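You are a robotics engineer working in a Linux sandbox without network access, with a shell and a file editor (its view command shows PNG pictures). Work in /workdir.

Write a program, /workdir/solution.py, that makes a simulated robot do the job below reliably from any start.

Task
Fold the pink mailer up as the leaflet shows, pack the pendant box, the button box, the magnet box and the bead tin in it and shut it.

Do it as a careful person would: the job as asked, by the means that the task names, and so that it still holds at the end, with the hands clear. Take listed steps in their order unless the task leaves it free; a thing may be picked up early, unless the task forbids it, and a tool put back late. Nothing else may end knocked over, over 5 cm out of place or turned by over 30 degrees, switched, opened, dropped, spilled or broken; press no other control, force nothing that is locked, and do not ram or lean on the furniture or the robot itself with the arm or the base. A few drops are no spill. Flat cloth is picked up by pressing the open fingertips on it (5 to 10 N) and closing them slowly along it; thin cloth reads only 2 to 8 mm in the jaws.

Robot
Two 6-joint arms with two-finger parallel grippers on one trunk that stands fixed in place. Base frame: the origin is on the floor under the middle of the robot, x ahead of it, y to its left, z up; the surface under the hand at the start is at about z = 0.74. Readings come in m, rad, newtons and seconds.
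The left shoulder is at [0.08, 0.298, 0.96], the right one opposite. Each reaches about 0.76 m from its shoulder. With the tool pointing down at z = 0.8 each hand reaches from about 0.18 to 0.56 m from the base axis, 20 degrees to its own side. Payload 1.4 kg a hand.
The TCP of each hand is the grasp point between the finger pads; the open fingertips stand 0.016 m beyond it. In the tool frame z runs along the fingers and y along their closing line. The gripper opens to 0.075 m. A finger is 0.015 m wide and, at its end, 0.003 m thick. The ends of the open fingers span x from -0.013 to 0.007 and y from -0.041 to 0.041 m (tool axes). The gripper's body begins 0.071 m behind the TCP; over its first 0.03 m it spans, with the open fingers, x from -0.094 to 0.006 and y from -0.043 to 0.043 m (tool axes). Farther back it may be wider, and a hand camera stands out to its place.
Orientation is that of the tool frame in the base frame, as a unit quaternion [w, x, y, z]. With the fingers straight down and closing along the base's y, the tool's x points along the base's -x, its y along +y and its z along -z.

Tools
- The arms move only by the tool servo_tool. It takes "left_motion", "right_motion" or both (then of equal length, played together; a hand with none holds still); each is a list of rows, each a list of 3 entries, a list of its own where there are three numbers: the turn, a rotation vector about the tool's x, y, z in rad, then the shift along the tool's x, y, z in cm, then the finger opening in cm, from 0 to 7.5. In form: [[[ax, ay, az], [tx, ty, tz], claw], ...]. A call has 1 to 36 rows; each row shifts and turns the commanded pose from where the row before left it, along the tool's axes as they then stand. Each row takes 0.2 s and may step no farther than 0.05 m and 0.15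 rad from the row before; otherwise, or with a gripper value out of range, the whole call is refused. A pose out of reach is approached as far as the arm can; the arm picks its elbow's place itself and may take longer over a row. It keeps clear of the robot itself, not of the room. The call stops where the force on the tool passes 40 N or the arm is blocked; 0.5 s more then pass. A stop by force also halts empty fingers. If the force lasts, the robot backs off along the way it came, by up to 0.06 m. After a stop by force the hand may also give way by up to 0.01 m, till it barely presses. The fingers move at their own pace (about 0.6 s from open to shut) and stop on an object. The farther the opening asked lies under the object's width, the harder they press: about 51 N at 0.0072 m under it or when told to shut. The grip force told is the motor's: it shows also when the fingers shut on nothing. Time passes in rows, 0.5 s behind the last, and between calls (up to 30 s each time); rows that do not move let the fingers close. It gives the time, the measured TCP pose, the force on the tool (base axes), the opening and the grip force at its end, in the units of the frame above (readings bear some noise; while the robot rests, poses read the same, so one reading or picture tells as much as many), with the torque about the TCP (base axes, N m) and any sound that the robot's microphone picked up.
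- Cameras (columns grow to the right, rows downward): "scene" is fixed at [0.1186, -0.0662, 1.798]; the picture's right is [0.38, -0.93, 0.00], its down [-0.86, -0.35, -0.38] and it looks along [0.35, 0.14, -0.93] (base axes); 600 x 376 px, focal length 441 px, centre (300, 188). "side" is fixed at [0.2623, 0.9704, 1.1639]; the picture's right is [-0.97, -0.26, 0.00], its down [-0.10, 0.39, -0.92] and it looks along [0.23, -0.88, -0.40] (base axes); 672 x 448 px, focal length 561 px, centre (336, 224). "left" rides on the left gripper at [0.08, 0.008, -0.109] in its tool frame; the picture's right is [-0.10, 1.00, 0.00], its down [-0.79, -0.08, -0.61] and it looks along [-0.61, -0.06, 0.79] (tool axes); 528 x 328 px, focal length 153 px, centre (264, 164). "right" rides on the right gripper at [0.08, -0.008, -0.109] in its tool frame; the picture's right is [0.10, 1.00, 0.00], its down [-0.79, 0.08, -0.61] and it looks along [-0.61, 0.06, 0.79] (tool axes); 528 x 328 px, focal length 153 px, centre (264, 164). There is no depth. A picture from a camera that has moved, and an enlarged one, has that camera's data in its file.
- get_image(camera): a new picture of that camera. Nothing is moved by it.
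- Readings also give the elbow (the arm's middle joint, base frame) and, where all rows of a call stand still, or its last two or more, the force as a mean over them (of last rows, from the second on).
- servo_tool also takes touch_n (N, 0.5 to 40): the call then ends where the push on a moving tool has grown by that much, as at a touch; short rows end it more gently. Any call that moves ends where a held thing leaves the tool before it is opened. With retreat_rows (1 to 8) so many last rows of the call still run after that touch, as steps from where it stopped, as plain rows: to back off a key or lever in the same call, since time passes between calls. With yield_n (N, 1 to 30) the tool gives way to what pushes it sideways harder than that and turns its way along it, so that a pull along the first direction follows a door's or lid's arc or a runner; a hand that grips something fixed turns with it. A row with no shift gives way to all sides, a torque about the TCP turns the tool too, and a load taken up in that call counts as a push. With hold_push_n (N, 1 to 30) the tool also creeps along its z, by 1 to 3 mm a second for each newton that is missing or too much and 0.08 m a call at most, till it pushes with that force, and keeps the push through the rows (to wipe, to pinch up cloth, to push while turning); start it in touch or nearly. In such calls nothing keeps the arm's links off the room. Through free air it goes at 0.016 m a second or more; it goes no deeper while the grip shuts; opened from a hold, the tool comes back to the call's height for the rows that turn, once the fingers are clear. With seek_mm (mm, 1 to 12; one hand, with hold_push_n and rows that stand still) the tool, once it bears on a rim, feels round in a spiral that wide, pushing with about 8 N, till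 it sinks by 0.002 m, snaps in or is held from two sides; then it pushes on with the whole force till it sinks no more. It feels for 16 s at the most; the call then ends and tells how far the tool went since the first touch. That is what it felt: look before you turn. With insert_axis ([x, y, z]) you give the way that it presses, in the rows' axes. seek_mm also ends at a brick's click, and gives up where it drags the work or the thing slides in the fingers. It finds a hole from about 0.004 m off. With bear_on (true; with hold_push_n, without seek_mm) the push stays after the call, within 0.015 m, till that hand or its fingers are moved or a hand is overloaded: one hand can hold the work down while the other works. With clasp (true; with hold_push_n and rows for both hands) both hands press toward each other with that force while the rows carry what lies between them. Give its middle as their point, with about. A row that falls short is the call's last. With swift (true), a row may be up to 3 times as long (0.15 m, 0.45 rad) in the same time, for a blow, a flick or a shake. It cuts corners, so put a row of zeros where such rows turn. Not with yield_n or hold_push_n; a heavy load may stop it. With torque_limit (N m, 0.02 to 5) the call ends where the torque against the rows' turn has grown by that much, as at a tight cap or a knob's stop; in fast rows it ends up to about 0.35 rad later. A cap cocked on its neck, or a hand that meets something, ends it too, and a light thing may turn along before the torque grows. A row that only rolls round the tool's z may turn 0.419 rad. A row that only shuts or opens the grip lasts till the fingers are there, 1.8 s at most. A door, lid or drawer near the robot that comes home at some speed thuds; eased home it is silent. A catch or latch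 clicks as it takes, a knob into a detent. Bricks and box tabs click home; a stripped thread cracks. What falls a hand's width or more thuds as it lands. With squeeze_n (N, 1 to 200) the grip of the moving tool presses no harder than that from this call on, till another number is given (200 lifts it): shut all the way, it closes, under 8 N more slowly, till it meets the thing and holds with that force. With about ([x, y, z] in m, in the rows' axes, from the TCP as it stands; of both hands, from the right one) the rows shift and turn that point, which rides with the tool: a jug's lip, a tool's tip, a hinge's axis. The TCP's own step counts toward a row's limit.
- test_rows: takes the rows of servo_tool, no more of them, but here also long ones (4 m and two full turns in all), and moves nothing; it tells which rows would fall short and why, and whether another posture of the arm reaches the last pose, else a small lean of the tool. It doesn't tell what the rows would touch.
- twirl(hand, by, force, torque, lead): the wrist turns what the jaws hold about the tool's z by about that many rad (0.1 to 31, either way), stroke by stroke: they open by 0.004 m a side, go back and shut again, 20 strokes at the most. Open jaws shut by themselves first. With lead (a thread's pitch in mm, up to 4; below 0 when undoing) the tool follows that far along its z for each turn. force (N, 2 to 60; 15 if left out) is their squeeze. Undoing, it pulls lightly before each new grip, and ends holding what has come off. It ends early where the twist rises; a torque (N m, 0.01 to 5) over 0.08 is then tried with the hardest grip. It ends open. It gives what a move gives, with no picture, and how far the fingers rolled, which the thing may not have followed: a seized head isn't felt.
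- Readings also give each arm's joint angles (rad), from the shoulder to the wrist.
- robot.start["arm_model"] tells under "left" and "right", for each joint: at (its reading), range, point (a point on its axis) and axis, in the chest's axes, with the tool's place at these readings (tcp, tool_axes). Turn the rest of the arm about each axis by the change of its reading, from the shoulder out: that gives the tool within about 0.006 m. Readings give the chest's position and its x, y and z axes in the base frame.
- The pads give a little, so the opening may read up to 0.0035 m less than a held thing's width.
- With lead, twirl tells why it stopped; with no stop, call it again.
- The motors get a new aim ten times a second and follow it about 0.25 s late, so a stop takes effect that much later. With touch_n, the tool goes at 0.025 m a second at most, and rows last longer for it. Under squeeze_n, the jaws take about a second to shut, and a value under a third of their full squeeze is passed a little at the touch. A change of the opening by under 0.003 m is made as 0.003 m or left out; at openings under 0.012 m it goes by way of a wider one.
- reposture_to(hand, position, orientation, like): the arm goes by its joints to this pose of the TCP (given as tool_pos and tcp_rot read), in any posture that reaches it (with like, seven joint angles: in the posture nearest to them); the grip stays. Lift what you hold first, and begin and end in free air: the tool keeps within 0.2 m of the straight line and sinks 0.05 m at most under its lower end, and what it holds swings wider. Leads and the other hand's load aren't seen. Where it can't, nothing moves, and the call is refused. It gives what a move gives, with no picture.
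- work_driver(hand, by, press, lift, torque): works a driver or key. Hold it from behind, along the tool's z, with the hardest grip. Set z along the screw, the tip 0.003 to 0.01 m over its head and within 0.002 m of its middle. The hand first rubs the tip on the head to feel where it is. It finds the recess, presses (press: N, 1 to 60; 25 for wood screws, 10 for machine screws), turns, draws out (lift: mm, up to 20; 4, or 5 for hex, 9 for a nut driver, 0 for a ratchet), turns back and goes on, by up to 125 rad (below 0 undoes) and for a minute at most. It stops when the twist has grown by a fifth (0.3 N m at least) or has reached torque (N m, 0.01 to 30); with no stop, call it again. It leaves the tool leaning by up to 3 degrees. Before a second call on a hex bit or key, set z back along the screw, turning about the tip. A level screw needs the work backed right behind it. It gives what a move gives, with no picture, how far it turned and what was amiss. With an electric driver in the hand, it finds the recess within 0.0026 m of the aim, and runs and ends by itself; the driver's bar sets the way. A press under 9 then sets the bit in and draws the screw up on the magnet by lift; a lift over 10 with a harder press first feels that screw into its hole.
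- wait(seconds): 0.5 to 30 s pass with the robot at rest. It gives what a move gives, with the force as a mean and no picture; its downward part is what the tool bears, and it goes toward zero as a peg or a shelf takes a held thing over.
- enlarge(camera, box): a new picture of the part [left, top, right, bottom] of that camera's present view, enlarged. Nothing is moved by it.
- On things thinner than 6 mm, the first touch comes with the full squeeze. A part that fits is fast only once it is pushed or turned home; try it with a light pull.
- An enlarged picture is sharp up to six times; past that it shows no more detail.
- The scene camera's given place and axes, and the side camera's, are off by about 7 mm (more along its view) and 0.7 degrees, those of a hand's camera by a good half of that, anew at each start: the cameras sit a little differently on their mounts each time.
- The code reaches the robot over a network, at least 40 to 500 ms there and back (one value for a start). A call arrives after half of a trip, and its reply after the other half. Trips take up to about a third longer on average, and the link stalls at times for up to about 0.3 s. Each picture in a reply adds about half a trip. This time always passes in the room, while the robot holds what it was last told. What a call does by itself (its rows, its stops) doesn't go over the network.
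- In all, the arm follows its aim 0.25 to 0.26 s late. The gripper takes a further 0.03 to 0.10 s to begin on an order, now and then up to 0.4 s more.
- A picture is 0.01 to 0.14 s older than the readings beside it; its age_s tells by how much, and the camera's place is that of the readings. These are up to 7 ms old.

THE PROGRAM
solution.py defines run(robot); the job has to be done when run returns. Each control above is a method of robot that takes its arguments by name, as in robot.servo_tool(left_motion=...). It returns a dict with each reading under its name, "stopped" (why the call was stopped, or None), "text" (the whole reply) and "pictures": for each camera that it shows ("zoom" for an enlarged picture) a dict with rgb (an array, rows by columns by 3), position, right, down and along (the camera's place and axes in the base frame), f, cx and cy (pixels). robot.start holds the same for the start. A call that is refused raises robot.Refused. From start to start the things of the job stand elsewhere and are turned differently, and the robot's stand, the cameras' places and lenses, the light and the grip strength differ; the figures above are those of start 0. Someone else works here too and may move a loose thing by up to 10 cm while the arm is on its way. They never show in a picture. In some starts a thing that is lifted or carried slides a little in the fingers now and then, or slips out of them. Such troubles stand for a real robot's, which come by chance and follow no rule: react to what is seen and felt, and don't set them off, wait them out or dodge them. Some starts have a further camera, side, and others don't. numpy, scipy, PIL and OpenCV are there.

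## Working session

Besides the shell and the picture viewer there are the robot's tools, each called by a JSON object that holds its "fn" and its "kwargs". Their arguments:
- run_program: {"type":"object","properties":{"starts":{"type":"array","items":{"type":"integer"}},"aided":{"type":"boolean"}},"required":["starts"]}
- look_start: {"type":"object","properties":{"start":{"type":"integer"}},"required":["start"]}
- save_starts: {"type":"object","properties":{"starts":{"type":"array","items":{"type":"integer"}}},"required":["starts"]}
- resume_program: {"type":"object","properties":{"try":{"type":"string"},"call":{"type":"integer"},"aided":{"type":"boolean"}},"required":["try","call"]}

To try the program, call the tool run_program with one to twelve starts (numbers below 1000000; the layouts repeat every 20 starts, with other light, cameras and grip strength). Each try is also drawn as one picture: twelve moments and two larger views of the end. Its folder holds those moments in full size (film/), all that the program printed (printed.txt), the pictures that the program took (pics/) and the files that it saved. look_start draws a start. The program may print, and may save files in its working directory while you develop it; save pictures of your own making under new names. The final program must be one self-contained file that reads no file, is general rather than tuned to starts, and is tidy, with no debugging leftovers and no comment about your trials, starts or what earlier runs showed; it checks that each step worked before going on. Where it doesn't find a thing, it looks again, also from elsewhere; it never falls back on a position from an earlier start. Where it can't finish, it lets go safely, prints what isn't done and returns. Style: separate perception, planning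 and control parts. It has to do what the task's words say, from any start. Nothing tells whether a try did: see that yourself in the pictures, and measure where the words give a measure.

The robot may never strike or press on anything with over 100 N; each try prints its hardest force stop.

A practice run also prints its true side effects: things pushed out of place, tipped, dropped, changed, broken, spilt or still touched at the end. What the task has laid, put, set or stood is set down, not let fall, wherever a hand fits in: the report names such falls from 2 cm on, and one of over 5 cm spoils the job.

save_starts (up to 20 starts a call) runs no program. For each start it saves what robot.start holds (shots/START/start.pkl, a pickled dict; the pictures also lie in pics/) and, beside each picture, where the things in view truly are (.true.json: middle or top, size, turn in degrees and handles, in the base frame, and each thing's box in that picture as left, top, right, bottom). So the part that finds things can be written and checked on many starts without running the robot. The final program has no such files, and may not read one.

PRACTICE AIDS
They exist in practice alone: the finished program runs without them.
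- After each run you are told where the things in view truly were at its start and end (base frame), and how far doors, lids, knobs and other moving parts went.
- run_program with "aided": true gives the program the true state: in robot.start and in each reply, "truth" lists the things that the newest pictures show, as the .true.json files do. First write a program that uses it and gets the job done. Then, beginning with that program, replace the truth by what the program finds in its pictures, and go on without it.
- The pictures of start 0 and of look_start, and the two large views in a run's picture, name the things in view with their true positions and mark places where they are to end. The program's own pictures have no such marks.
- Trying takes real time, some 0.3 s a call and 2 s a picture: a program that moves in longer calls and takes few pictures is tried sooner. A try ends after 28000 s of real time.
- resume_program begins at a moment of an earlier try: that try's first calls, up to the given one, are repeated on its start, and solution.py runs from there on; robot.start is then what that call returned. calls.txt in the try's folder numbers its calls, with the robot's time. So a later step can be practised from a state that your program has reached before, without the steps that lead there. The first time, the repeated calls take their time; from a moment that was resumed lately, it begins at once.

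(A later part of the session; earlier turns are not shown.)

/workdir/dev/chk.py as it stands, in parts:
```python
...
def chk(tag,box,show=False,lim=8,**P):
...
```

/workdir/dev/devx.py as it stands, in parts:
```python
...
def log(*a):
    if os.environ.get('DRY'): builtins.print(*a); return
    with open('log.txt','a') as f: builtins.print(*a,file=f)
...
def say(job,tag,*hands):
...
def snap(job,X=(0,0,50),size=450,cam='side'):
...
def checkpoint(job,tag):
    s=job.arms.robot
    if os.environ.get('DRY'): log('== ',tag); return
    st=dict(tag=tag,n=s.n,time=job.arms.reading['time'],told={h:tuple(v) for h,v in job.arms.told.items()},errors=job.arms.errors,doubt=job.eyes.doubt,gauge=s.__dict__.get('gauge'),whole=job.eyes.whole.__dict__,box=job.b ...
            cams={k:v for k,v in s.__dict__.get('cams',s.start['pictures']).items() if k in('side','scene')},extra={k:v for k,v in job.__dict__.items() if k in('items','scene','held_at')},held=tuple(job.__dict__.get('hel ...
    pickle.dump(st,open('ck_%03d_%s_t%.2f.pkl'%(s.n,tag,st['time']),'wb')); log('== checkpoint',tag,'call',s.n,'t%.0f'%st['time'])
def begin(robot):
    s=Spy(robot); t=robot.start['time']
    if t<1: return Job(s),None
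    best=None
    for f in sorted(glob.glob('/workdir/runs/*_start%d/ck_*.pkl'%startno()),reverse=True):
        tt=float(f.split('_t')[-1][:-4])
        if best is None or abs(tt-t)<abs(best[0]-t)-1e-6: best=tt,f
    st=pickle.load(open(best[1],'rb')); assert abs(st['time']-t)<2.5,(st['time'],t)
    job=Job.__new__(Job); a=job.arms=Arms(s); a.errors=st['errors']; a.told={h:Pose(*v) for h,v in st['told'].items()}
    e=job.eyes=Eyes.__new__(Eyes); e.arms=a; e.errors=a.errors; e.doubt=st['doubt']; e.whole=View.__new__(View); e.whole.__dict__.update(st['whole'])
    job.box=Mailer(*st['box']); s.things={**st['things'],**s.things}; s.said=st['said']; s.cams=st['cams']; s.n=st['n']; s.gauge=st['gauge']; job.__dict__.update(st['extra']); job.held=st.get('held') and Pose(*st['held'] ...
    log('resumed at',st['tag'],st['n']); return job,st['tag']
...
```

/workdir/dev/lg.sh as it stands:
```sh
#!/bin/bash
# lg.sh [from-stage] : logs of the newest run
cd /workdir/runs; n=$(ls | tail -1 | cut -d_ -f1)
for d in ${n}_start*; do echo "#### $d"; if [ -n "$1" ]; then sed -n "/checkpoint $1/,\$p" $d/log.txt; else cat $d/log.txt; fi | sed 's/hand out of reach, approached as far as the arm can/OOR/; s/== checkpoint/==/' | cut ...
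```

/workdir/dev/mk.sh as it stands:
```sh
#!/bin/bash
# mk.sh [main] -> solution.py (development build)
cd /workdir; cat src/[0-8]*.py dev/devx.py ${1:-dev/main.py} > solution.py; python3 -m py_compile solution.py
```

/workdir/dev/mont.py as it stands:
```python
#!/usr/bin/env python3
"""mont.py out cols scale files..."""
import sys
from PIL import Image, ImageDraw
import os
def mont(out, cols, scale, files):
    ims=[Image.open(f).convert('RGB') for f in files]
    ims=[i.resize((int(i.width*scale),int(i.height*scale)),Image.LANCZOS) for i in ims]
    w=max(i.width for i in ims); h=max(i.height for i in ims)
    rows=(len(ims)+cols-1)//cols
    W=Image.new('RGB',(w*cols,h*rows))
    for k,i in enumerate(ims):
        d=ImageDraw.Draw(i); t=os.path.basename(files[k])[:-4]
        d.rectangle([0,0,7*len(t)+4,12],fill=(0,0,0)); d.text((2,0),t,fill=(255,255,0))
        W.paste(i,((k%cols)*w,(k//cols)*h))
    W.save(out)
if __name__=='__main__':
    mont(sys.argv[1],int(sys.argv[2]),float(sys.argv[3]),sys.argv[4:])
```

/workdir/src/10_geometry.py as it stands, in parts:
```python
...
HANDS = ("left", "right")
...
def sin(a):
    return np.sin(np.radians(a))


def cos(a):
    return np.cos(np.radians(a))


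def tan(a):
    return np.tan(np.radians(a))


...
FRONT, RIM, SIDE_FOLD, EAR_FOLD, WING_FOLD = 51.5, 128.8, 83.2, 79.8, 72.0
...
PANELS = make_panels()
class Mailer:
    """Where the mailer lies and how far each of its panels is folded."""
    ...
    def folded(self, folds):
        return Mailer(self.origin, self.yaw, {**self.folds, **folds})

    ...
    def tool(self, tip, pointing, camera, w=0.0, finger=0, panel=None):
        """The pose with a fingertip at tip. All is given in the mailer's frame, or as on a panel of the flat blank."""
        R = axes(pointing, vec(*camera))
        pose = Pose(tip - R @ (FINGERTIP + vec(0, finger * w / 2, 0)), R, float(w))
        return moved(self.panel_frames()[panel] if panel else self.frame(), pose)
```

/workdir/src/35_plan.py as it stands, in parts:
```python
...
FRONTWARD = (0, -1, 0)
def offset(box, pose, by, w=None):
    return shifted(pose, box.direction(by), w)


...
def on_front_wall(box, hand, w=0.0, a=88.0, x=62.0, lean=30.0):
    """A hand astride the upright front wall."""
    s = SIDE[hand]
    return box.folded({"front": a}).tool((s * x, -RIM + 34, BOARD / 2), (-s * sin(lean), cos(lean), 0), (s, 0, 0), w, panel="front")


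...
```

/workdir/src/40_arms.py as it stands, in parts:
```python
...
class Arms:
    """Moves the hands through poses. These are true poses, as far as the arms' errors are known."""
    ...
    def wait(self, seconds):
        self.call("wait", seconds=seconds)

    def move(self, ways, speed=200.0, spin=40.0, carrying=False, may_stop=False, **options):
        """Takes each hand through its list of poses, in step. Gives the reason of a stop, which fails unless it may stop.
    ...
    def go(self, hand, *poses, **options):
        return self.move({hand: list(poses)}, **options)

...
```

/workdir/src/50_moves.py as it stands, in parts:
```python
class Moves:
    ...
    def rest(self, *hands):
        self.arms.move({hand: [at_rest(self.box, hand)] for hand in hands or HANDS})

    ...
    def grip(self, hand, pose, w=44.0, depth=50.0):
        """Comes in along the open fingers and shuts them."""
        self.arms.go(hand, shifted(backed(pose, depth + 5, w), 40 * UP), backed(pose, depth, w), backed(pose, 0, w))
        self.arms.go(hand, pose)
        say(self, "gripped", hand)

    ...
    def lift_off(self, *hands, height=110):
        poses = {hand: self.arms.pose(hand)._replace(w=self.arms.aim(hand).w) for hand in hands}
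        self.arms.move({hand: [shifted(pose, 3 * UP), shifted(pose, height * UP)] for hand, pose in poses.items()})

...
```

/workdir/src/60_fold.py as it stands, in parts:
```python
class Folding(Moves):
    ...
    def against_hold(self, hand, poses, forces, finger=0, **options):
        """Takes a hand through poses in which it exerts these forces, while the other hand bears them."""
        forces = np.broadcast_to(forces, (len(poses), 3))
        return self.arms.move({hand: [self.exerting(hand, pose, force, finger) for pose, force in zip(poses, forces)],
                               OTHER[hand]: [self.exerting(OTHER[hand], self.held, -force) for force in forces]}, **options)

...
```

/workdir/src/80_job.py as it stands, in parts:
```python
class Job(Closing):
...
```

View /workdir/pics/m.png

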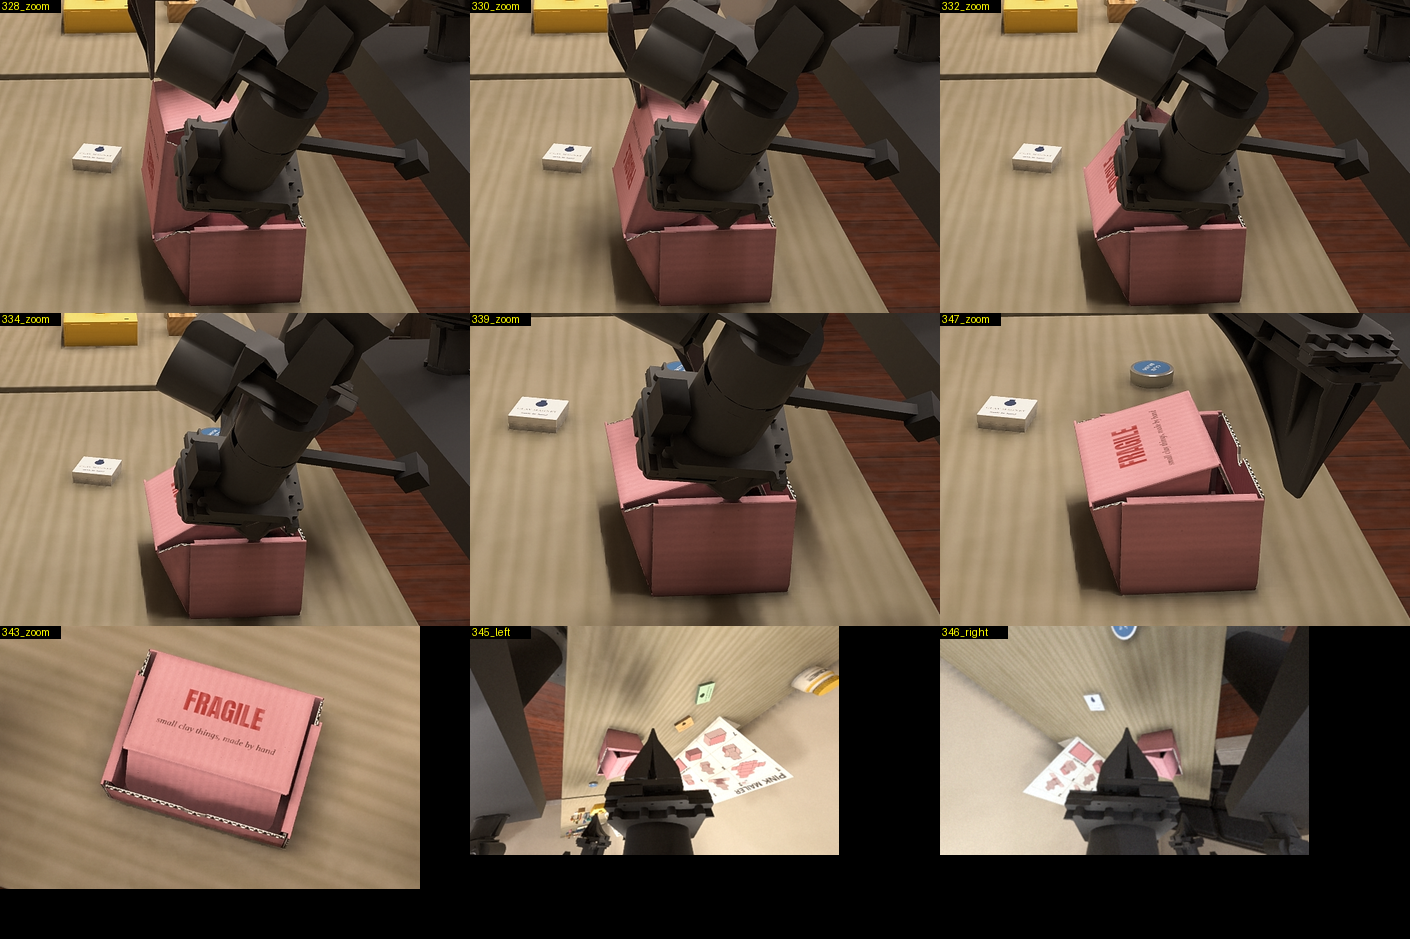

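```bash
cd /workdir; cat > dev/x4.py <<'E'
def run(robot):
    job,at=begin(robot); a=job.arms; box=job.box
    try:
        job.held=on_front_wall(box,'left',0,89,45); job.grip('left',job.held)
        def at_(ang):
            r=62; tip=(25,FRONT+r*cos(ang)+5*sin(ang),1.5+r*sin(ang)-5*cos(ang))
            return box.tool(tip,(-1,-0.45,-0.25),FRONTWARD)
        p=at_(58)
        a.go('right',offset(box,p,(150,0,60)),offset(box,p,(130,0,0)),p)
        for f in (3,6,10,14,18,22,26):
            job.against_hold('right',[at_(72)],(0,-f,0),speed=40,may_stop=True); say(job,'push %d'%f,'right','left')
        snap(job,(0,0,60),250)
        job.against_hold('right',[at_(90)],(0,-15,0),speed=40,may_stop=True); say(job,'push 90','right','left')
        job.against_hold('right',[at_(60)],(0,0,0),speed=40,may_stop=True); say(job,'off','right','left')
        snap(job,(0,0,60),250)
    except Exception as e: log('FAIL',repr(e))
E
dev/mk.sh dev/x4.py; cat > /tmp/t.py <<'E'
import sys; sys.path[:0]=['/workdir/dev']
from chk import *
box=Mailer((460,20,740),-90,{**{n:90 for n in PANELS if 'ear' in n or n.split()[-1] in('outer','top','inner')},'front':88,'back':70})
for ang in (58,72,90):
    r=62; tip=(25,FRONT+r*cos(ang)+5*sin(ang),1.5+r*sin(ang)-5*cos(ang))
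    chk(ang,box.folded({'back':max(ang,70)}),left=on_front_wall(box,'left',0,89,45),right=box.tool(tip,(-1,-0.45,-0.25),FRONTWARD))
    for d in ((-1,-.5,-.5),(-1,-.4,-.7),(-1,-.6,-.6)):
      for c in (FRONTWARD,(0,0,1),(0,1,1)):
        chk((ang,d,c),box.folded({'back':max(ang,70)}),right=box.tool(tip,d,c))
E
python3 /tmp/t.py
```

```text
58 |l FW:f-=-3 |r IK-68(J4) low24 RFE:f-=-5 RBE:f+=1 RLW:f+=0 ROW:f+=-7 RWT:f+=-7 RIW:f+=-4 RLW:tool=-3
(58, (-1, -0.5, -0.5), (0, -1, 0)) |r IK-61(J4) BW:f+=-1 L:f+=1 RFE:f-=-5 RBE:f+=-6 RLW:f+=-9 ROW:f+=-8 RWT:f+=-8 RIW:f+=-6 L:tool=1 RLW:tool=-9
(58, (-1, -0.5, -0.5), (0, 0, 1)) |r IK-44(J4) low13 flow6 RBE:f+=-7 ROW:f+=-9 RWT:f+=-9 RIW:f+=-7 RLW:tool=-4
(58, (-1, -0.5, -0.5), (0, 1, 1)) |r IK-26(J4) low7 BW:f+=-3 RBE:f+=-9 RLW:f+=-3 ROW:f-=-9 RWT:f-=-9 RIW:f-=-8 RLW:tool=-3
(58, (-1, -0.4, -0.7), (0, -1, 0)) |r IK-44(J4) BW:f-=-3 L:f+=-2 RBE:f-=-7 RLW:f+=-10 ROW:f-=-8 RWT:f+=-7 RIW:f+=-7 L:tool=-1 RLW:tool=-24
(58, (-1, -0.4, -0.7), (0, 0, 1)) |r IK-26(J4) low25 BW:f+=0 RBE:f+=-9 RLW:f+=-10 ROW:f-=-9 RWT:f-=-9 RIW:f-=-8 RLW:tool=-9
(58, (-1, -0.4, -0.7), (0, 1, 1)) |r IK-13(J6) low24 BW:f-=-8 L:f-=-8 RBE:f-=-8 RLW:f-=-13 ROW:f-=2 RLW:tool=-9
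(58, (-1, -0.6, -0.6), (0, -1, 0)) |r IK-68(J4) BW:f+=-1 L:f+=3 RFE:f-=-5 RBE:f+=-4 RLW:f+=-3 ROW:f+=-8 RWT:f+=-8 RIW:f+=-5 BW:tool=9 L:tool=6 RBE:tool=11 RLW:tool=-10
(58, (-1, -0.6, -0.6), (0, 0, 1)) |r IK-52(J4) low20 RFE:f-=3 RBE:f+=1 ROW:f+=-8 RWT:f+=-8 RIW:f+=-7 RLW:tool=3
(58, (-1, -0.6, -0.6), (0, 1, 1)) |r IK-33(J4) low15 BW:f+=3 RBE:f+=-8 RLW:f+=-0 ROW:f+=-10 RWT:f-=-8 RIW:f+=-8 L:tool=6 TF:tool=8 RLW:tool=-6
72 |l FW:f-=-3 |r IK-61(J4) low29 BW:f-=3 RFE:f-=-4 RBE:f-=-1 RLW:f+=-3 ROW:f-=-6 RWT:f+=-3 RIW:f-=-4 RLW:tool=-7
(72, (-1, -0.5, -0.5), (0, -1, 0)) |r IK-54(J4) BW:f-=-1 L:f+=-2 RFE:f-=-3 RBE:f-=-6 RLW:f+=-8 ROW:f-=-6 RWT:f+=-5 RIW:f-=-5 L:tool=-2 RLW:tool=-9
(72, (-1, -0.5, -0.5), (0, 0, 1)) |r IK-37(J4) low18 RBE:f+=-8 ROW:f+=-9 RWT:f+=-9 RIW:f+=-7 RLW:tool=-8
(72, (-1, -0.5, -0.5), (0, 1, 1)) |r IK-19(J4) low13 BW:f+=-4 L:f+=-1 RBE:f+=-9 RLW:f+=-9 ROW:f-=-8 RWT:f-=-8 RIW:f-=-8 RLW:tool=-9
(72, (-1, -0.4, -0.7), (0, -1, 0)) |r IK-37(J4) BW:f-=-4 L:f+=-4 RBE:f-=-8 RLW:f+=-10 ROW:f-=-8 RWT:f-=-7 RIW:f-=-6 L:tool=-2 RLW:tool=-24
(72, (-1, -0.4, -0.7), (0, 0, 1)) |r IK-19(J4) BW:f+=-2 L:f+=2 RBE:f+=-8 RLW:f+=-12 ROW:f-=-9 RWT:f-=-9 RIW:f-=-8 RLW:tool=-9
(72, (-1, -0.4, -0.7), (0, 1, 1)) |r IK-14(J6) BW:f+=-7 L:f-=-9 RBE:f-=-7 RLW:f-=-13 ROW:f-=-1 RWT:f-=3 L:tool=11 RLW:tool=-14
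(72, (-1, -0.6, -0.6), (0, -1, 0)) |r IK-61(J4) BW:f-=-2 L:f+=0 RFE:f-=-4 RBE:f-=-4 RLW:f+=-4 ROW:f-=-6 RWT:f+=-6 RIW:f+=-6 BW:tool=10 L:tool=3 RLW:tool=-10
(72, (-1, -0.6, -0.6), (0, 0, 1)) |r IK-45(J4) low25 RBE:f+=-1 ROW:f+=-8 RWT:f+=-8 RIW:f+=-7 RLW:tool=-1
(72, (-1, -0.6, -0.6), (0, 1, 1)) |r IK-26(J4) low21 BW:f+=3 RBE:f+=-9 RLW:f+=-6 ROW:f+=-9 RWT:f+=-9 RIW:f+=-8 L:tool=12 TF:tool=7 RLW:tool=-8
90 |l FW:f-=-3 |r IK-51(J4) BW:f-=-1 L:f+=3 RFE:f-=-5 RBE:f-=-5 RLW:f+=-11 ROW:f-=-7 RWT:f-=-4 RIW:f-=-6 RLW:tool=-11
(90, (-1, -0.5, -0.5), (0, -1, 0)) |r IK-44(J4) BW:f-=-3 L:f+=-3 RFE:f-=0 RBE:f-=-8 RLW:f+=-11 ROW:f-=-7 RWT:f-=-6 RIW:f-=-6 L:tool=7 RLW:tool=-16
(90, (-1, -0.5, -0.5), (0, 0, 1)) |r IK-27(J4) low21 BW:f+=4 RBE:f+=-8 RLW:f+=-10 ROW:f+=-9 RWT:f+=-9 RIW:f+=-8 RLW:tool=-9
(90, (-1, -0.5, -0.5), (0, 1, 1)) |r IK-11(J4) low15 BW:f+=-8 L:f-=-9 RBE:f-=-8 RLW:f-=-13 ROW:f+=-8 RWT:f-=-8 RIW:f-=-7 RLW:tool=-9
(90, (-1, -0.4, -0.7), (0, -1, 0)) |r IK-28(J4) BW:f-=-8 L:f+=-7 RBE:f-=-5 RLW:f-=-12 ROW:f-=-6 RWT:f-=-7 RIW:f-=-7 L:tool=2 RLW:tool=-9
(90, (-1, -0.4, -0.7), (0, 0, 1)) |r IK-9(J4) BW:f-=-8 L:f-=-6 RBE:f-=-8 RLW:f-=-12 ROW:f-=-8 RWT:f-=-9 RIW:f-=-7 TF:tool=10 RLW:tool=-9
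(90, (-1, -0.4, -0.7), (0, 1, 1)) |r IK-15(J6) BW:f-=-6 L:f-=-7 RBE:f-=-6 RLW:f-=-12 ROW:f-=-7 RWT:f-=-7 RIW:f-=-7 L:tool=7 RLW:tool=-10
(90, (-1, -0.6, -0.6), (0, -1, 0)) |r IK-51(J4) BW:f-=-4 L:f+=-5 RFE:f-=-4 RBE:f-=-6 RLW:f+=-11 ROW:f-=-7 RWT:f-=-6 RIW:f-=-6 L:tool=-0 RLW:tool=-23
(90, (-1, -0.6, -0.6), (0, 0, 1)) |r IK-35(J4) low27 RBE:f+=-7 RLW:f+=-4 ROW:f+=-8 RWT:f+=-8 RIW:f+=-7 RLW:tool=-9
(90, (-1, -0.6, -0.6), (0, 1, 1)) |r IK-16(J4) low24 BW:f+=-9 L:f+=-9 RBE:f+=-9 RLW:f-=-10 ROW:f+=-8 RWT:f+=-9 RIW:f+=-9 RLW:tool=-9
```

```bash
cd /workdir; cat > dev/x4.py <<'E'
def run(robot):
    job,at=begin(robot); a=job.arms; box=job.box
    try:
        def rear(y): return box.tool((25,y,55),(-tan(32),tan(8),-1),(1,0,0))
        def fore(y): return box.tool((-25,y,45),(tan(32),tan(12),-1),(-1,0,0))
        a.move({'right':[offset(box,rear(100),(0,0,80)),rear(100)],'left':[offset(box,fore(-72),(0,0,80)),fore(-72)]})
        job.held=fore(-58)
        for f in (1,3,6,10,14,18,22,26,30):
            job.against_hold('right',[rear(82)],(0,-f,0),speed=40,may_stop=True); say(job,'push %d'%f,'right','left')
        snap(job,(0,0,60),250)
        job.against_hold('right',[rear(60)],(0,-10,0),speed=40,may_stop=True); say(job,'push 90','right','left')
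        job.against_hold('right',[rear(100)],(0,0,0),speed=40,may_stop=True); say(job,'off','right','left')
        job.lift_off(*HANDS); job.rest()
        snap(job,(0,0,60),250)
    except Exception as e: log('FAIL',repr(e))
E
dev/mk.sh dev/x4.py; cat > /tmp/t.py <<'E'
import sys; sys.path[:0]=['/workdir/dev']
from chk import *
box=Mailer((378,5,740),-90,{**{n:90 for n in PANELS if n!='base'},'front':88,'back':70})
def rear(y): return box.tool((25,y,55),(-tan(32),tan(8),-1),(1,0,0))
def fore(y): return box.tool((-25,y,45),(tan(32),tan(12),-1),(-1,0,0))
for y in (100,82,60): chk(y,box,right=rear(y),left=fore(-58))
E
python3 /tmp/t.py
```

```text
100 |r |l FW:f+=-3
82 |r BW:f+=-3 L:f+=-3 |l FW:f+=-3
60 |r L:f+=-6 |l FW:f+=-3 | gap 37 tool tool
```

{"fn": "resume_program", "kwargs": {"try": "045_start16", "call": 293, "aided": true}}

```text
start 16: the program crashed; ended at 567 s after 0 calls; force stops 0; side effects: none; picture: runs/046_start16/film.png
truly, at the start (base frame, m): pink mailer middle [0.384, 0.004, 0.741], turned -94.0 degrees; pendant box middle [0.564, 0.199, 0.748], turned 64.0 degrees; pink mailer inside top [0.388, 0.003, 0.743], turned -94.0 degrees; button box middle [0.535, 0.317, 0.748], turned 130.0 degrees; magnet box middle [0.49, -0.245, 0.748], turned 169.0 degrees; bead tin middle [0.35, -0.351, 0.748], turned 58.0 degrees; pink mailer left inner wall middle [0.396, 0.208, 0.741], turned to 0.0 degrees (shut 90.0, open 0.0); pink mailer left wall top middle [0.394, 0.167, 0.741], turned to 0.0 degrees (shut 90.0, open 0.0); pink mailer right inner wall middle [0.371, -0.201, 0.741], turned to 0.0 degrees (shut 90.0, open 0.0); pink mailer left front ear middle [0.302, 0.112, 0.741], turned to -0.0 degrees (shut 90.0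, open 0.0); pink mailer left outer wall middle [0.391, 0.125, 0.741], turned to -0.0 degrees (shut 90.0, open 0.0); pink mailer right wall top middle [0.374, -0.16, 0.741], turned to 0.0 degrees (shut 90.0, open 0.0)
truly, at the end (base frame, m): pink mailer middle [0.372, 0.007, 0.741], turned -89.0 degrees; pendant box middle [0.564, 0.199, 0.748], turned 64.0 degrees; pink mailer inside top [0.376, 0.007, 0.743], turned -89.0 degrees; button box middle [0.535, 0.317, 0.748], turned 130.0 degrees; magnet box middle [0.508, -0.248, 0.748], turned 164.0 degrees; bead tin middle [0.35, -0.351, 0.748], turned 58.0 degrees; pink mailer left wall top middle [0.371, 0.087, 0.819], turned to 82.3 degrees (shut 90.0, open 0.0); pink mailer right wall top middle [0.374, -0.074, 0.819], turned to 86.4 degrees (shut 90.0, open 0.0); pink mailer left outer wall middle [0.37, 0.09, 0.78], turned to 89.6 degrees (shut 90.0, open 0.0); pink mailer left lid wing middle [0.391, 0.077, 0.801], turned to 94.0 degrees (shut 90.0, open 0.0); pink mailer right outer wall middle [0.374, -0.077, 0.78], turned to 89.6 degrees (shut 90.0, open 0.0); pink mailer right lid wing middle [0.395, -0.064, 0.801], turned to 91.8 degrees (shut 90.0, open 0.0); pink mailer right front ear middle [0.345, -0.074, 0.779], turned to 89.4 degrees (shut 90.0, open 0.0); pink mailer left inner wall middle [0.371, 0.083, 0.782], turned to 97.1 degrees (shut 90.0, open 0.0); pink mailer right inner wall middle [0.374, -0.07, 0.781], turned to 93.0 degrees (shut 90.0, open 0.0); pink mailer left back ear middle [0.412, 0.088, 0.784], turned to 89.4 degrees (shut 90.0, open 0.0)
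truly, parts that move: pink mailer left inner wall turns from 90 (shut) to 0 (open) degrees: 0 at the start, 0 to 97.1 on the way, 97.1 at the end; pink mailer left wall top turns from 90 (shut) to 0 (open) degrees: 0 at the start, 0 to 89.8 on the way, 82.3 at the end; pink mailer right inner wall turns from 90 (shut) to 0 (open) degrees: 0 at the start, 0 to 93 on the way, 93 at the end; pink mailer left front ear turns from 90 (shut) to 0 (open) degrees: -0 at the start, -0 to -0 on the way, -0 at the end; pink mailer left outer wall turns from 90 (shut) to 0 (open) degrees: -0 at the start, -0 to 90.3 on the way, 89.6 at the end; pink mailer right wall top turns from 90 (shut) to 0 (open) degrees: 0 at the start, 0 to 92.1 on the way, 86.4 at the end; pink mailer left lid wing turns from 90 (shut) to 0 (open) degrees: 0.9 at the start, 0.8 to 161.7 on the way, 94 at the end; pink mailer right lid wing turns from 90 (shut) to 0 (open) degrees: 0.1 at the start, 0.1 to 158 on the way, 91.8 at the end
Traceback (most recent call last):
  File "solution.py", line 1416, in run
    job,at=begin(robot); a=job.arms; box=job.box
           ~~~~~^^^^^^^
  File "solution.py", line 1380, in begin
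    st=pickle.load(open(best[1],'rb')); assert abs(st['time']-t)<2.5,(st['time'],t)
                                               ^^^^^^^^^^^^^^^^^^^^^
AssertionError: (563.9, 566.4)
```

```bash
cd /workdir; python3 - <<'E'
s=open('dev/devx.py').read()
s=s.replace("assert abs(st['time']-t)<2.5","assert abs(st['time']-t)<4")
s=s.replace("    job=Job.__new__(Job); a=job.arms=Arms(s)","    if 'left_tool_pos' not in s.start: s.start={**s.start,**robot.wait(seconds=.5)}; st['n']+=1\n    job=Job.__new__(Job); a=job.arms=Arms(s)")
s=s.replace("time=job.arms.reading['time'],told","time=s.last['time'],told")
open('dev/devx.py','w').write(s)
E
dev/mk.sh dev/x4.py
```

```text
(no output)
```

{"fn": "resume_program", "kwargs": {"try": "045_start16", "call": 293, "aided": true}}

```text
start 16: the program ran to its end; ended at 593 s after 16 calls; force stops 0; side effects: none; picture: runs/047_start16/film.png
truly, at the start (base frame, m): pink mailer middle [0.384, 0.004, 0.741], turned -94.0 degrees; pendant box middle [0.564, 0.199, 0.748], turned 64.0 degrees; pink mailer inside top [0.388, 0.003, 0.743], turned -94.0 degrees; button box middle [0.535, 0.317, 0.748], turned 130.0 degrees; magnet box middle [0.49, -0.245, 0.748], turned 169.0 degrees; bead tin middle [0.35, -0.351, 0.748], turned 58.0 degrees; pink mailer left inner wall middle [0.396, 0.208, 0.741], turned to 0.0 degrees (shut 90.0, open 0.0); pink mailer left wall top middle [0.394, 0.167, 0.741], turned to 0.0 degrees (shut 90.0, open 0.0); pink mailer right inner wall middle [0.371, -0.201, 0.741], turned to 0.0 degrees (shut 90.0, open 0.0); pink mailer left front ear middle [0.302, 0.112, 0.741], turned to -0.0 degrees (shut 90.0, open 0.0); pink mailer left outer wall middle [0.391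, 0.125, 0.741], turned to -0.0 degrees (shut 90.0, open 0.0); pink mailer right wall top middle [0.374, -0.16, 0.741], turned to 0.0 degrees (shut 90.0, open 0.0)
truly, at the end (base frame, m): pink mailer middle [0.373, 0.019, 0.741], turned -107.0 degrees; pendant box middle [0.564, 0.199, 0.748], turned 64.0 degrees; button box middle [0.535, 0.317, 0.748], turned 130.0 degrees; magnet box middle [0.508, -0.248, 0.748], turned 164.0 degrees; bead tin middle [0.35, -0.351, 0.748], turned 58.0 degrees; pink mailer left wall top middle [0.396, 0.095, 0.819], turned to 80.2 degrees (shut 90.0, open 0.0); pink mailer right wall top middle [0.35, -0.058, 0.819], turned to 81.0 degrees (shut 90.0, open 0.0); pink mailer left outer wall middle [0.397, 0.098, 0.78], turned to 89.7 degrees (shut 90.0, open 0.0); pink mailer left inner wall middle [0.395, 0.092, 0.782], turned to 99.1 degrees (shut 90.0, open 0.0); pink mailer right lid wing middle [0.371, -0.055, 0.804], turned to 91.7 degrees (shut 90.0, open 0.0); pink mailer left lid wing middle [0.412, 0.08, 0.804], turned to 93.8 degrees (shut 90.0, open 0.0); pink mailer right back ear middle [0.389, -0.07, 0.784], turned to 89.9 degrees (shut 90.0, open 0.0); pink mailer right outer wall middle [0.349, -0.061, 0.78], turned to 89.7 degrees (shut 90.0, open 0.0); pink mailer right inner wall middle [0.351, -0.055, 0.782], turned to 98.4 degrees (shut 90.0, open 0.0); pink mailer left back ear middle [0.435, 0.083, 0.784], turned to 89.9 degrees (shut 90.0, open 0.0); pink mailer right front ear middle [0.323, -0.05, 0.778], turned to 89.5 degrees (shut 90.0, open 0.0)
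truly, parts that move: pink mailer left inner wall turns from 90 (shut) to 0 (open) degrees: 0 at the start, 0 to 99.1 on the way, 99.1 at the end; pink mailer left wall top turns from 90 (shut) to 0 (open) degrees: 0 at the start, 0 to 82.3 on the way, 80.2 at the end; pink mailer right inner wall turns from 90 (shut) to 0 (open) degrees: 0 at the start, 0 to 98.4 on the way, 98.4 at the end; pink mailer left front ear turns from 90 (shut) to 0 (open) degrees: -0 at the start, -0 to -0 on the way, -0 at the end; pink mailer left outer wall turns from 90 (shut) to 0 (open) degrees: -0 at the start, -0 to 89.7 on the way, 89.7 at the end; pink mailer right wall top turns from 90 (shut) to 0 (open) degrees: 0 at the start, 0 to 86.4 on the way, 81 at the end; pink mailer left lid wing turns from 90 (shut) to 0 (open) degrees: 94 at the start, 93.8 to 94 on the way, 93.8 at the end; pink mailer right outer wall turns from 90 (shut) to 0 (open) degrees: 89.6 at the start, 89.6 to 89.7 on the way, 89.7 at the end
```

```bash
cd /workdir; dev/lg.sh; p=$(ls -d runs/047*)/pics; python3 dev/mont.py pics/m.png 2 0.7 $(ls $p/*zoom.png | tail -2)
```

```text
#### 047_start16
resumed at end 293
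295 t571 push 1 |r 27,84,54 lag -2,-7,0 F 0,3,1 |l -27,-58,43 lag 3,4,4 F -2,-4,2 |box -1,-4,1 -2 t0 | TK=83 BW=72 LI=97 LT=82
296 t572 push 3 |r 28,79,54 lag -1,-12,-4 F 2,3,2 |l -29,-53,44 lag 7,8,6 F -1,-2,0 |box -3,-4,1 -6 t0 | LID=90
297 t573 push 6 |r 30,75,54 lag -1,-24,-7 F 1,7,4 |l -30,-52,44 lag 10,19,12 F -2,-4,0 |box -3,-5,1 -7 t0 | 
298 t575 push 10 |r 29,73,53 lag 2,-41,-9 F 2,8,6 |l -31,-50,44 lag 14,33,21 F -2,-8,5 |box -4,-5,1 -8 t0 | TK=85
299 t576 push 14 |r 29,70,52 lag 5,-59,-10 F 4,11,10 |l -33,-48,45 lag 19,47,30 F -4,-12,1 |box -5,-5,1 -9 t0 | 
300 t578 push 18 |r 31,65,50 lag 6,-74,-9 F 5,14,8 |l -35,-46,45 lag 23,60,39 F -5,-15,-2 |box -6,-4,1 -10 t0 | RT=86
301 t579 push 22 |r 33,63,49 lag 8,-92,-7 F 5,17,12 |l -39,-42,46 lag 27,72,50 F -4,-17,0 |box -7,-3,1 -13 t0 | 
302 t580 push 26 |r 38,59,49 lag 6,-108,-5 F 10,20,14 |l -46,-36,46 lag 34,79,61 F -6,-18,6 |box -9,0,1 -19 t0 | RT=83
303 t582 push 30 |r 49,53,48 lag -1,-120,0 F 16,23,20 |l -60,-17,50 lag 48,75,71 F -11,-17,1 |box -14,8,3 -34 t1 | 
305 t586 push 90 |r 50,50,52 lag -18,-40,-8 F 11,7,18 |l -64,-28,45 lag 48,12,20 F -14,-2,9 |box -18,2,1 -40 t0 | LID=88 LI=99 LT=80 RT=81
306 t589 off |r 27,98,54 lag -2,2,1 F 1,-2,0 |l -26,-57,43 lag 1,-1,2 F 0,0,0 |box -12,0,1 -18 t0 | RI=98
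```

```bash
cd /workdir; sed -n '/lears/,/lside/p' runs/034_start16/log.txt | cut -c1-190 | head -20; sed -n '/rears/,/rcrease/p' runs/043_start16/log.txt | cut -c1-190 | head -16; grep -h "BW=" runs/033_start16/log.txt | cut -c1-170 | head -20
```

```text
resumed at lears 112
== checkpoint lears call 112 t202
114 t206 gripped |r 61,-53,45 lag 1,0,-1 F 0,1,1 w2 | RFE=-2 FW=88 BW=82
116 t213 pushed to 105 |l -77,18,20 lag 4,0,2 F -2,2,-1 | LBE=94 LFE=-0
117 t216 dwelt |l -77,17,21 lag 4,0,1 F -1,1,-2 |r 61,-53,45 lag 1,0,-1 F 0,0,2 w2 | BW=81
120 t225 pushed to 150 |l -51,38,27 lag 3,0,1 F -2,-3,1 |box 1,-1,1 -1 t0 | LBE=144 BW=67
122 t231 dwelt |l -51,31,22 lag 2,1,1 F 0,0,1 |r 61,-53,45 lag 1,0,0 F 0,1,2 w2 |box 1,-1,1 -1 t0 | LBE=138
125 t238 pushed to 150 |l -53,-33,21 lag 3,-7,0 F -2,-1,0 |box 3,4,2 -1 t0 | LFE=161 LBE=79
126 t243 dwelt |l -53,-33,22 lag 3,-6,0 F -1,1,0 |r 62,-51,45 lag 0,-2,-1 F 1,0,2 w2 |box 3,3,2 -1 t0 | 
   see 133 (444,-1,-90.8) sc 0.61 miss [-0.3  0.3] -0.2 FW=84/84 BW=82/68 LFE=92/93 LBE=82/79 LT=17/6 LI=10/26 RBE=0/-4
== checkpoint lside call 133 t250
== checkpoint rears call 164 t308
167 t318 pushed to 105 |r 77,24,27 lag -5,-2,3 F 2,3,-2 |box -5,3,2 -1 t0 | RBE=87
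169 t322 dwelt |r 77,23,27 lag -5,-2,2 F 2,2,-1 |l -82,12,37 lag 3,0,1 F -1,0,1 w9 |box -5,3,2 -1 t0 | 
172 t331 pushed to 150 |r 54,41,24 lag -6,0,1 F 3,-3,1 |box -6,4,2 -0 t0 | RBE=133
174 t337 dwelt |r 51,35,21 lag -5,0,1 F 1,1,0 |l -83,12,37 lag 4,0,1 F -1,0,0 w9 |box -6,4,2 -0 t0 | 
177 t345 pushed to 150 |r 55,-31,21 lag -5,-7,0 F 2,2,0 |box -8,4,2 -0 t0 | RFE=160 RBE=77
179 t350 dwelt |r 51,-32,21 lag -4,-6,-1 F 2,1,0 |l -84,12,37 lag 5,0,1 F -1,-1,1 w9 |box -8,3,2 -0 t0 | 
   see 184 (453,11,-91.8) sc 0.71 miss [ 0.3 -0.4] -0.2 FW=88/89 BW=70/69 LBE=82/90 RFE=95/94 RBE=78/77
== checkpoint rcrease call 184 t355
54 t86 back creased |l -207,25,36 lag 0,-1,-1 F 1,-1,1 w2 |r 92,52,43 lag 2,1,-3 F -1,1,0 w2 |box -1,-4,4 -2 t2 | LI=30 RT=1 BW=63 LO=-2
   see 64 (345,-2,-90.2) sc 0.16 miss [-3.4  5.1] -0.8 BW=27/28 LT=18/6 LI=21/27 RBE=28/22
66 t104 pin |l -146,1,2 lag -23,3,-19 F 0,1,23 |box -3,-1,1 -1 t0 | BW=26
68 t114 back 132 |r -10,1,57 lag 4,3,-7 F 0,-2,4 |box -2,-1,1 -1 t0 | BW=136 LID=2 LBE=-2 RBE=-0
69 t116 back |r -10,-9,48 lag 11,-6,-17 F 7,6,14 |box -2,-2,1 -1 t0 | BW=143 LBE=-10 RBE=-10
72 t123 dwelt |r -9,-8,44 lag 11,10,-20 F 1,-1,8 |l -146,0,2 lag -24,3,-19 F -2,0,24 |box -2,-2,1 -1 t0 | BW=147 LBE=-24 RBE=-25
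   see 78 (344,1,-90.7) sc 0.64 miss [ 0.6 -0.4] -0.4 BW=86/85 LBE=0/-10 LT=17/6 LI=13/28 RBE=0/-4
81 t141 carried |l -209,23,32 lag 1,1,-1 F 1,-2,2 w2 |box -2,-5,2 -0 t0 | LI=26 BW=84
   see 97 (441,2,-90.4) sc 0.68 miss [0.3 0.8] -0.6 FW=33/32 BW=84/84 LBE=0/-10 LT=17/5 LI=10/26 RFE=23/23 RBE=0/-4
   see 112 (443,2,-89.9) sc 0.70 miss [1.2 1. ] -0.2 FW=84/84 BW=84/83 LBE=0/-10 LT=17/6 LI=10/26 RBE=0/-4
114 t207 gripped |r 62,-53,46 lag 0,0,-1 F 0,-1,2 w2 |box 0,-2,2 -0 t0 | RFE=-2 FW=88 BW=82
116 t214 pushed to 105 |l -85,35,38 lag 14,-17,1 F -7,4,1 |box 3,-9,2 -0 t0 | LBE=37 LO=-1 FW=90 LFE=-0 BW=95
122 t228 pushed to 150 |l -47,45,41 lag 1,-2,-1 F -1,-1,1 |box 3,-4,1 -1 t0 | LBE=19 BW=83 FW=89 LID=-1
128 t243 pushed to 150 |l -52,-37,33 lag 3,-7,-1 F -2,2,1 |box 4,3,2 -1 t0 | LFE=161 BW=81
   see 138 (443,-1,-90.9) sc 0.69 miss [0.7 0.5] -0.2 FW=84/84 BW=80/81 LFE=91/90 LBE=89/19 LT=17/6 LI=10/26 RBE=0/-4
142 t270 pushed to 105 |r 96,29,39 lag 0,0,0 F -1,0,1 |box 16,-10,2 -10 t0 | RBE=5 LFE=172 FW=89 BW=98
145 t276 dwelt |r 82,29,36 lag -7,-11,2 F 5,5,1 |l -63,-49,48 lag 1,-4,-4 F -2,-2,4 w4 |box 15,-11,2 -9 t0 | RBE=8 BW=100
148 t285 pushed to 150 |r 45,39,41 lag 1,5,0 F 2,-2,0 |box 16,-4,2 -7 t1 | BW=85 RBE=3 FW=87
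153 t298 pushed to 150 |r 52,-42,32 lag -3,-2,0 F 1,2,0 |box 8,6,1 -3 t0 | RFE=170 BW=81
   see 163 (447,-12,-93.9) sc 0.67 miss [0.5 0.1] -0.1 FW=84/84 BW=81/81 LFE=91/104 LBE=89/17 LT=17/6 LI=10/26 RFE=94/92 RBE=93/3
```

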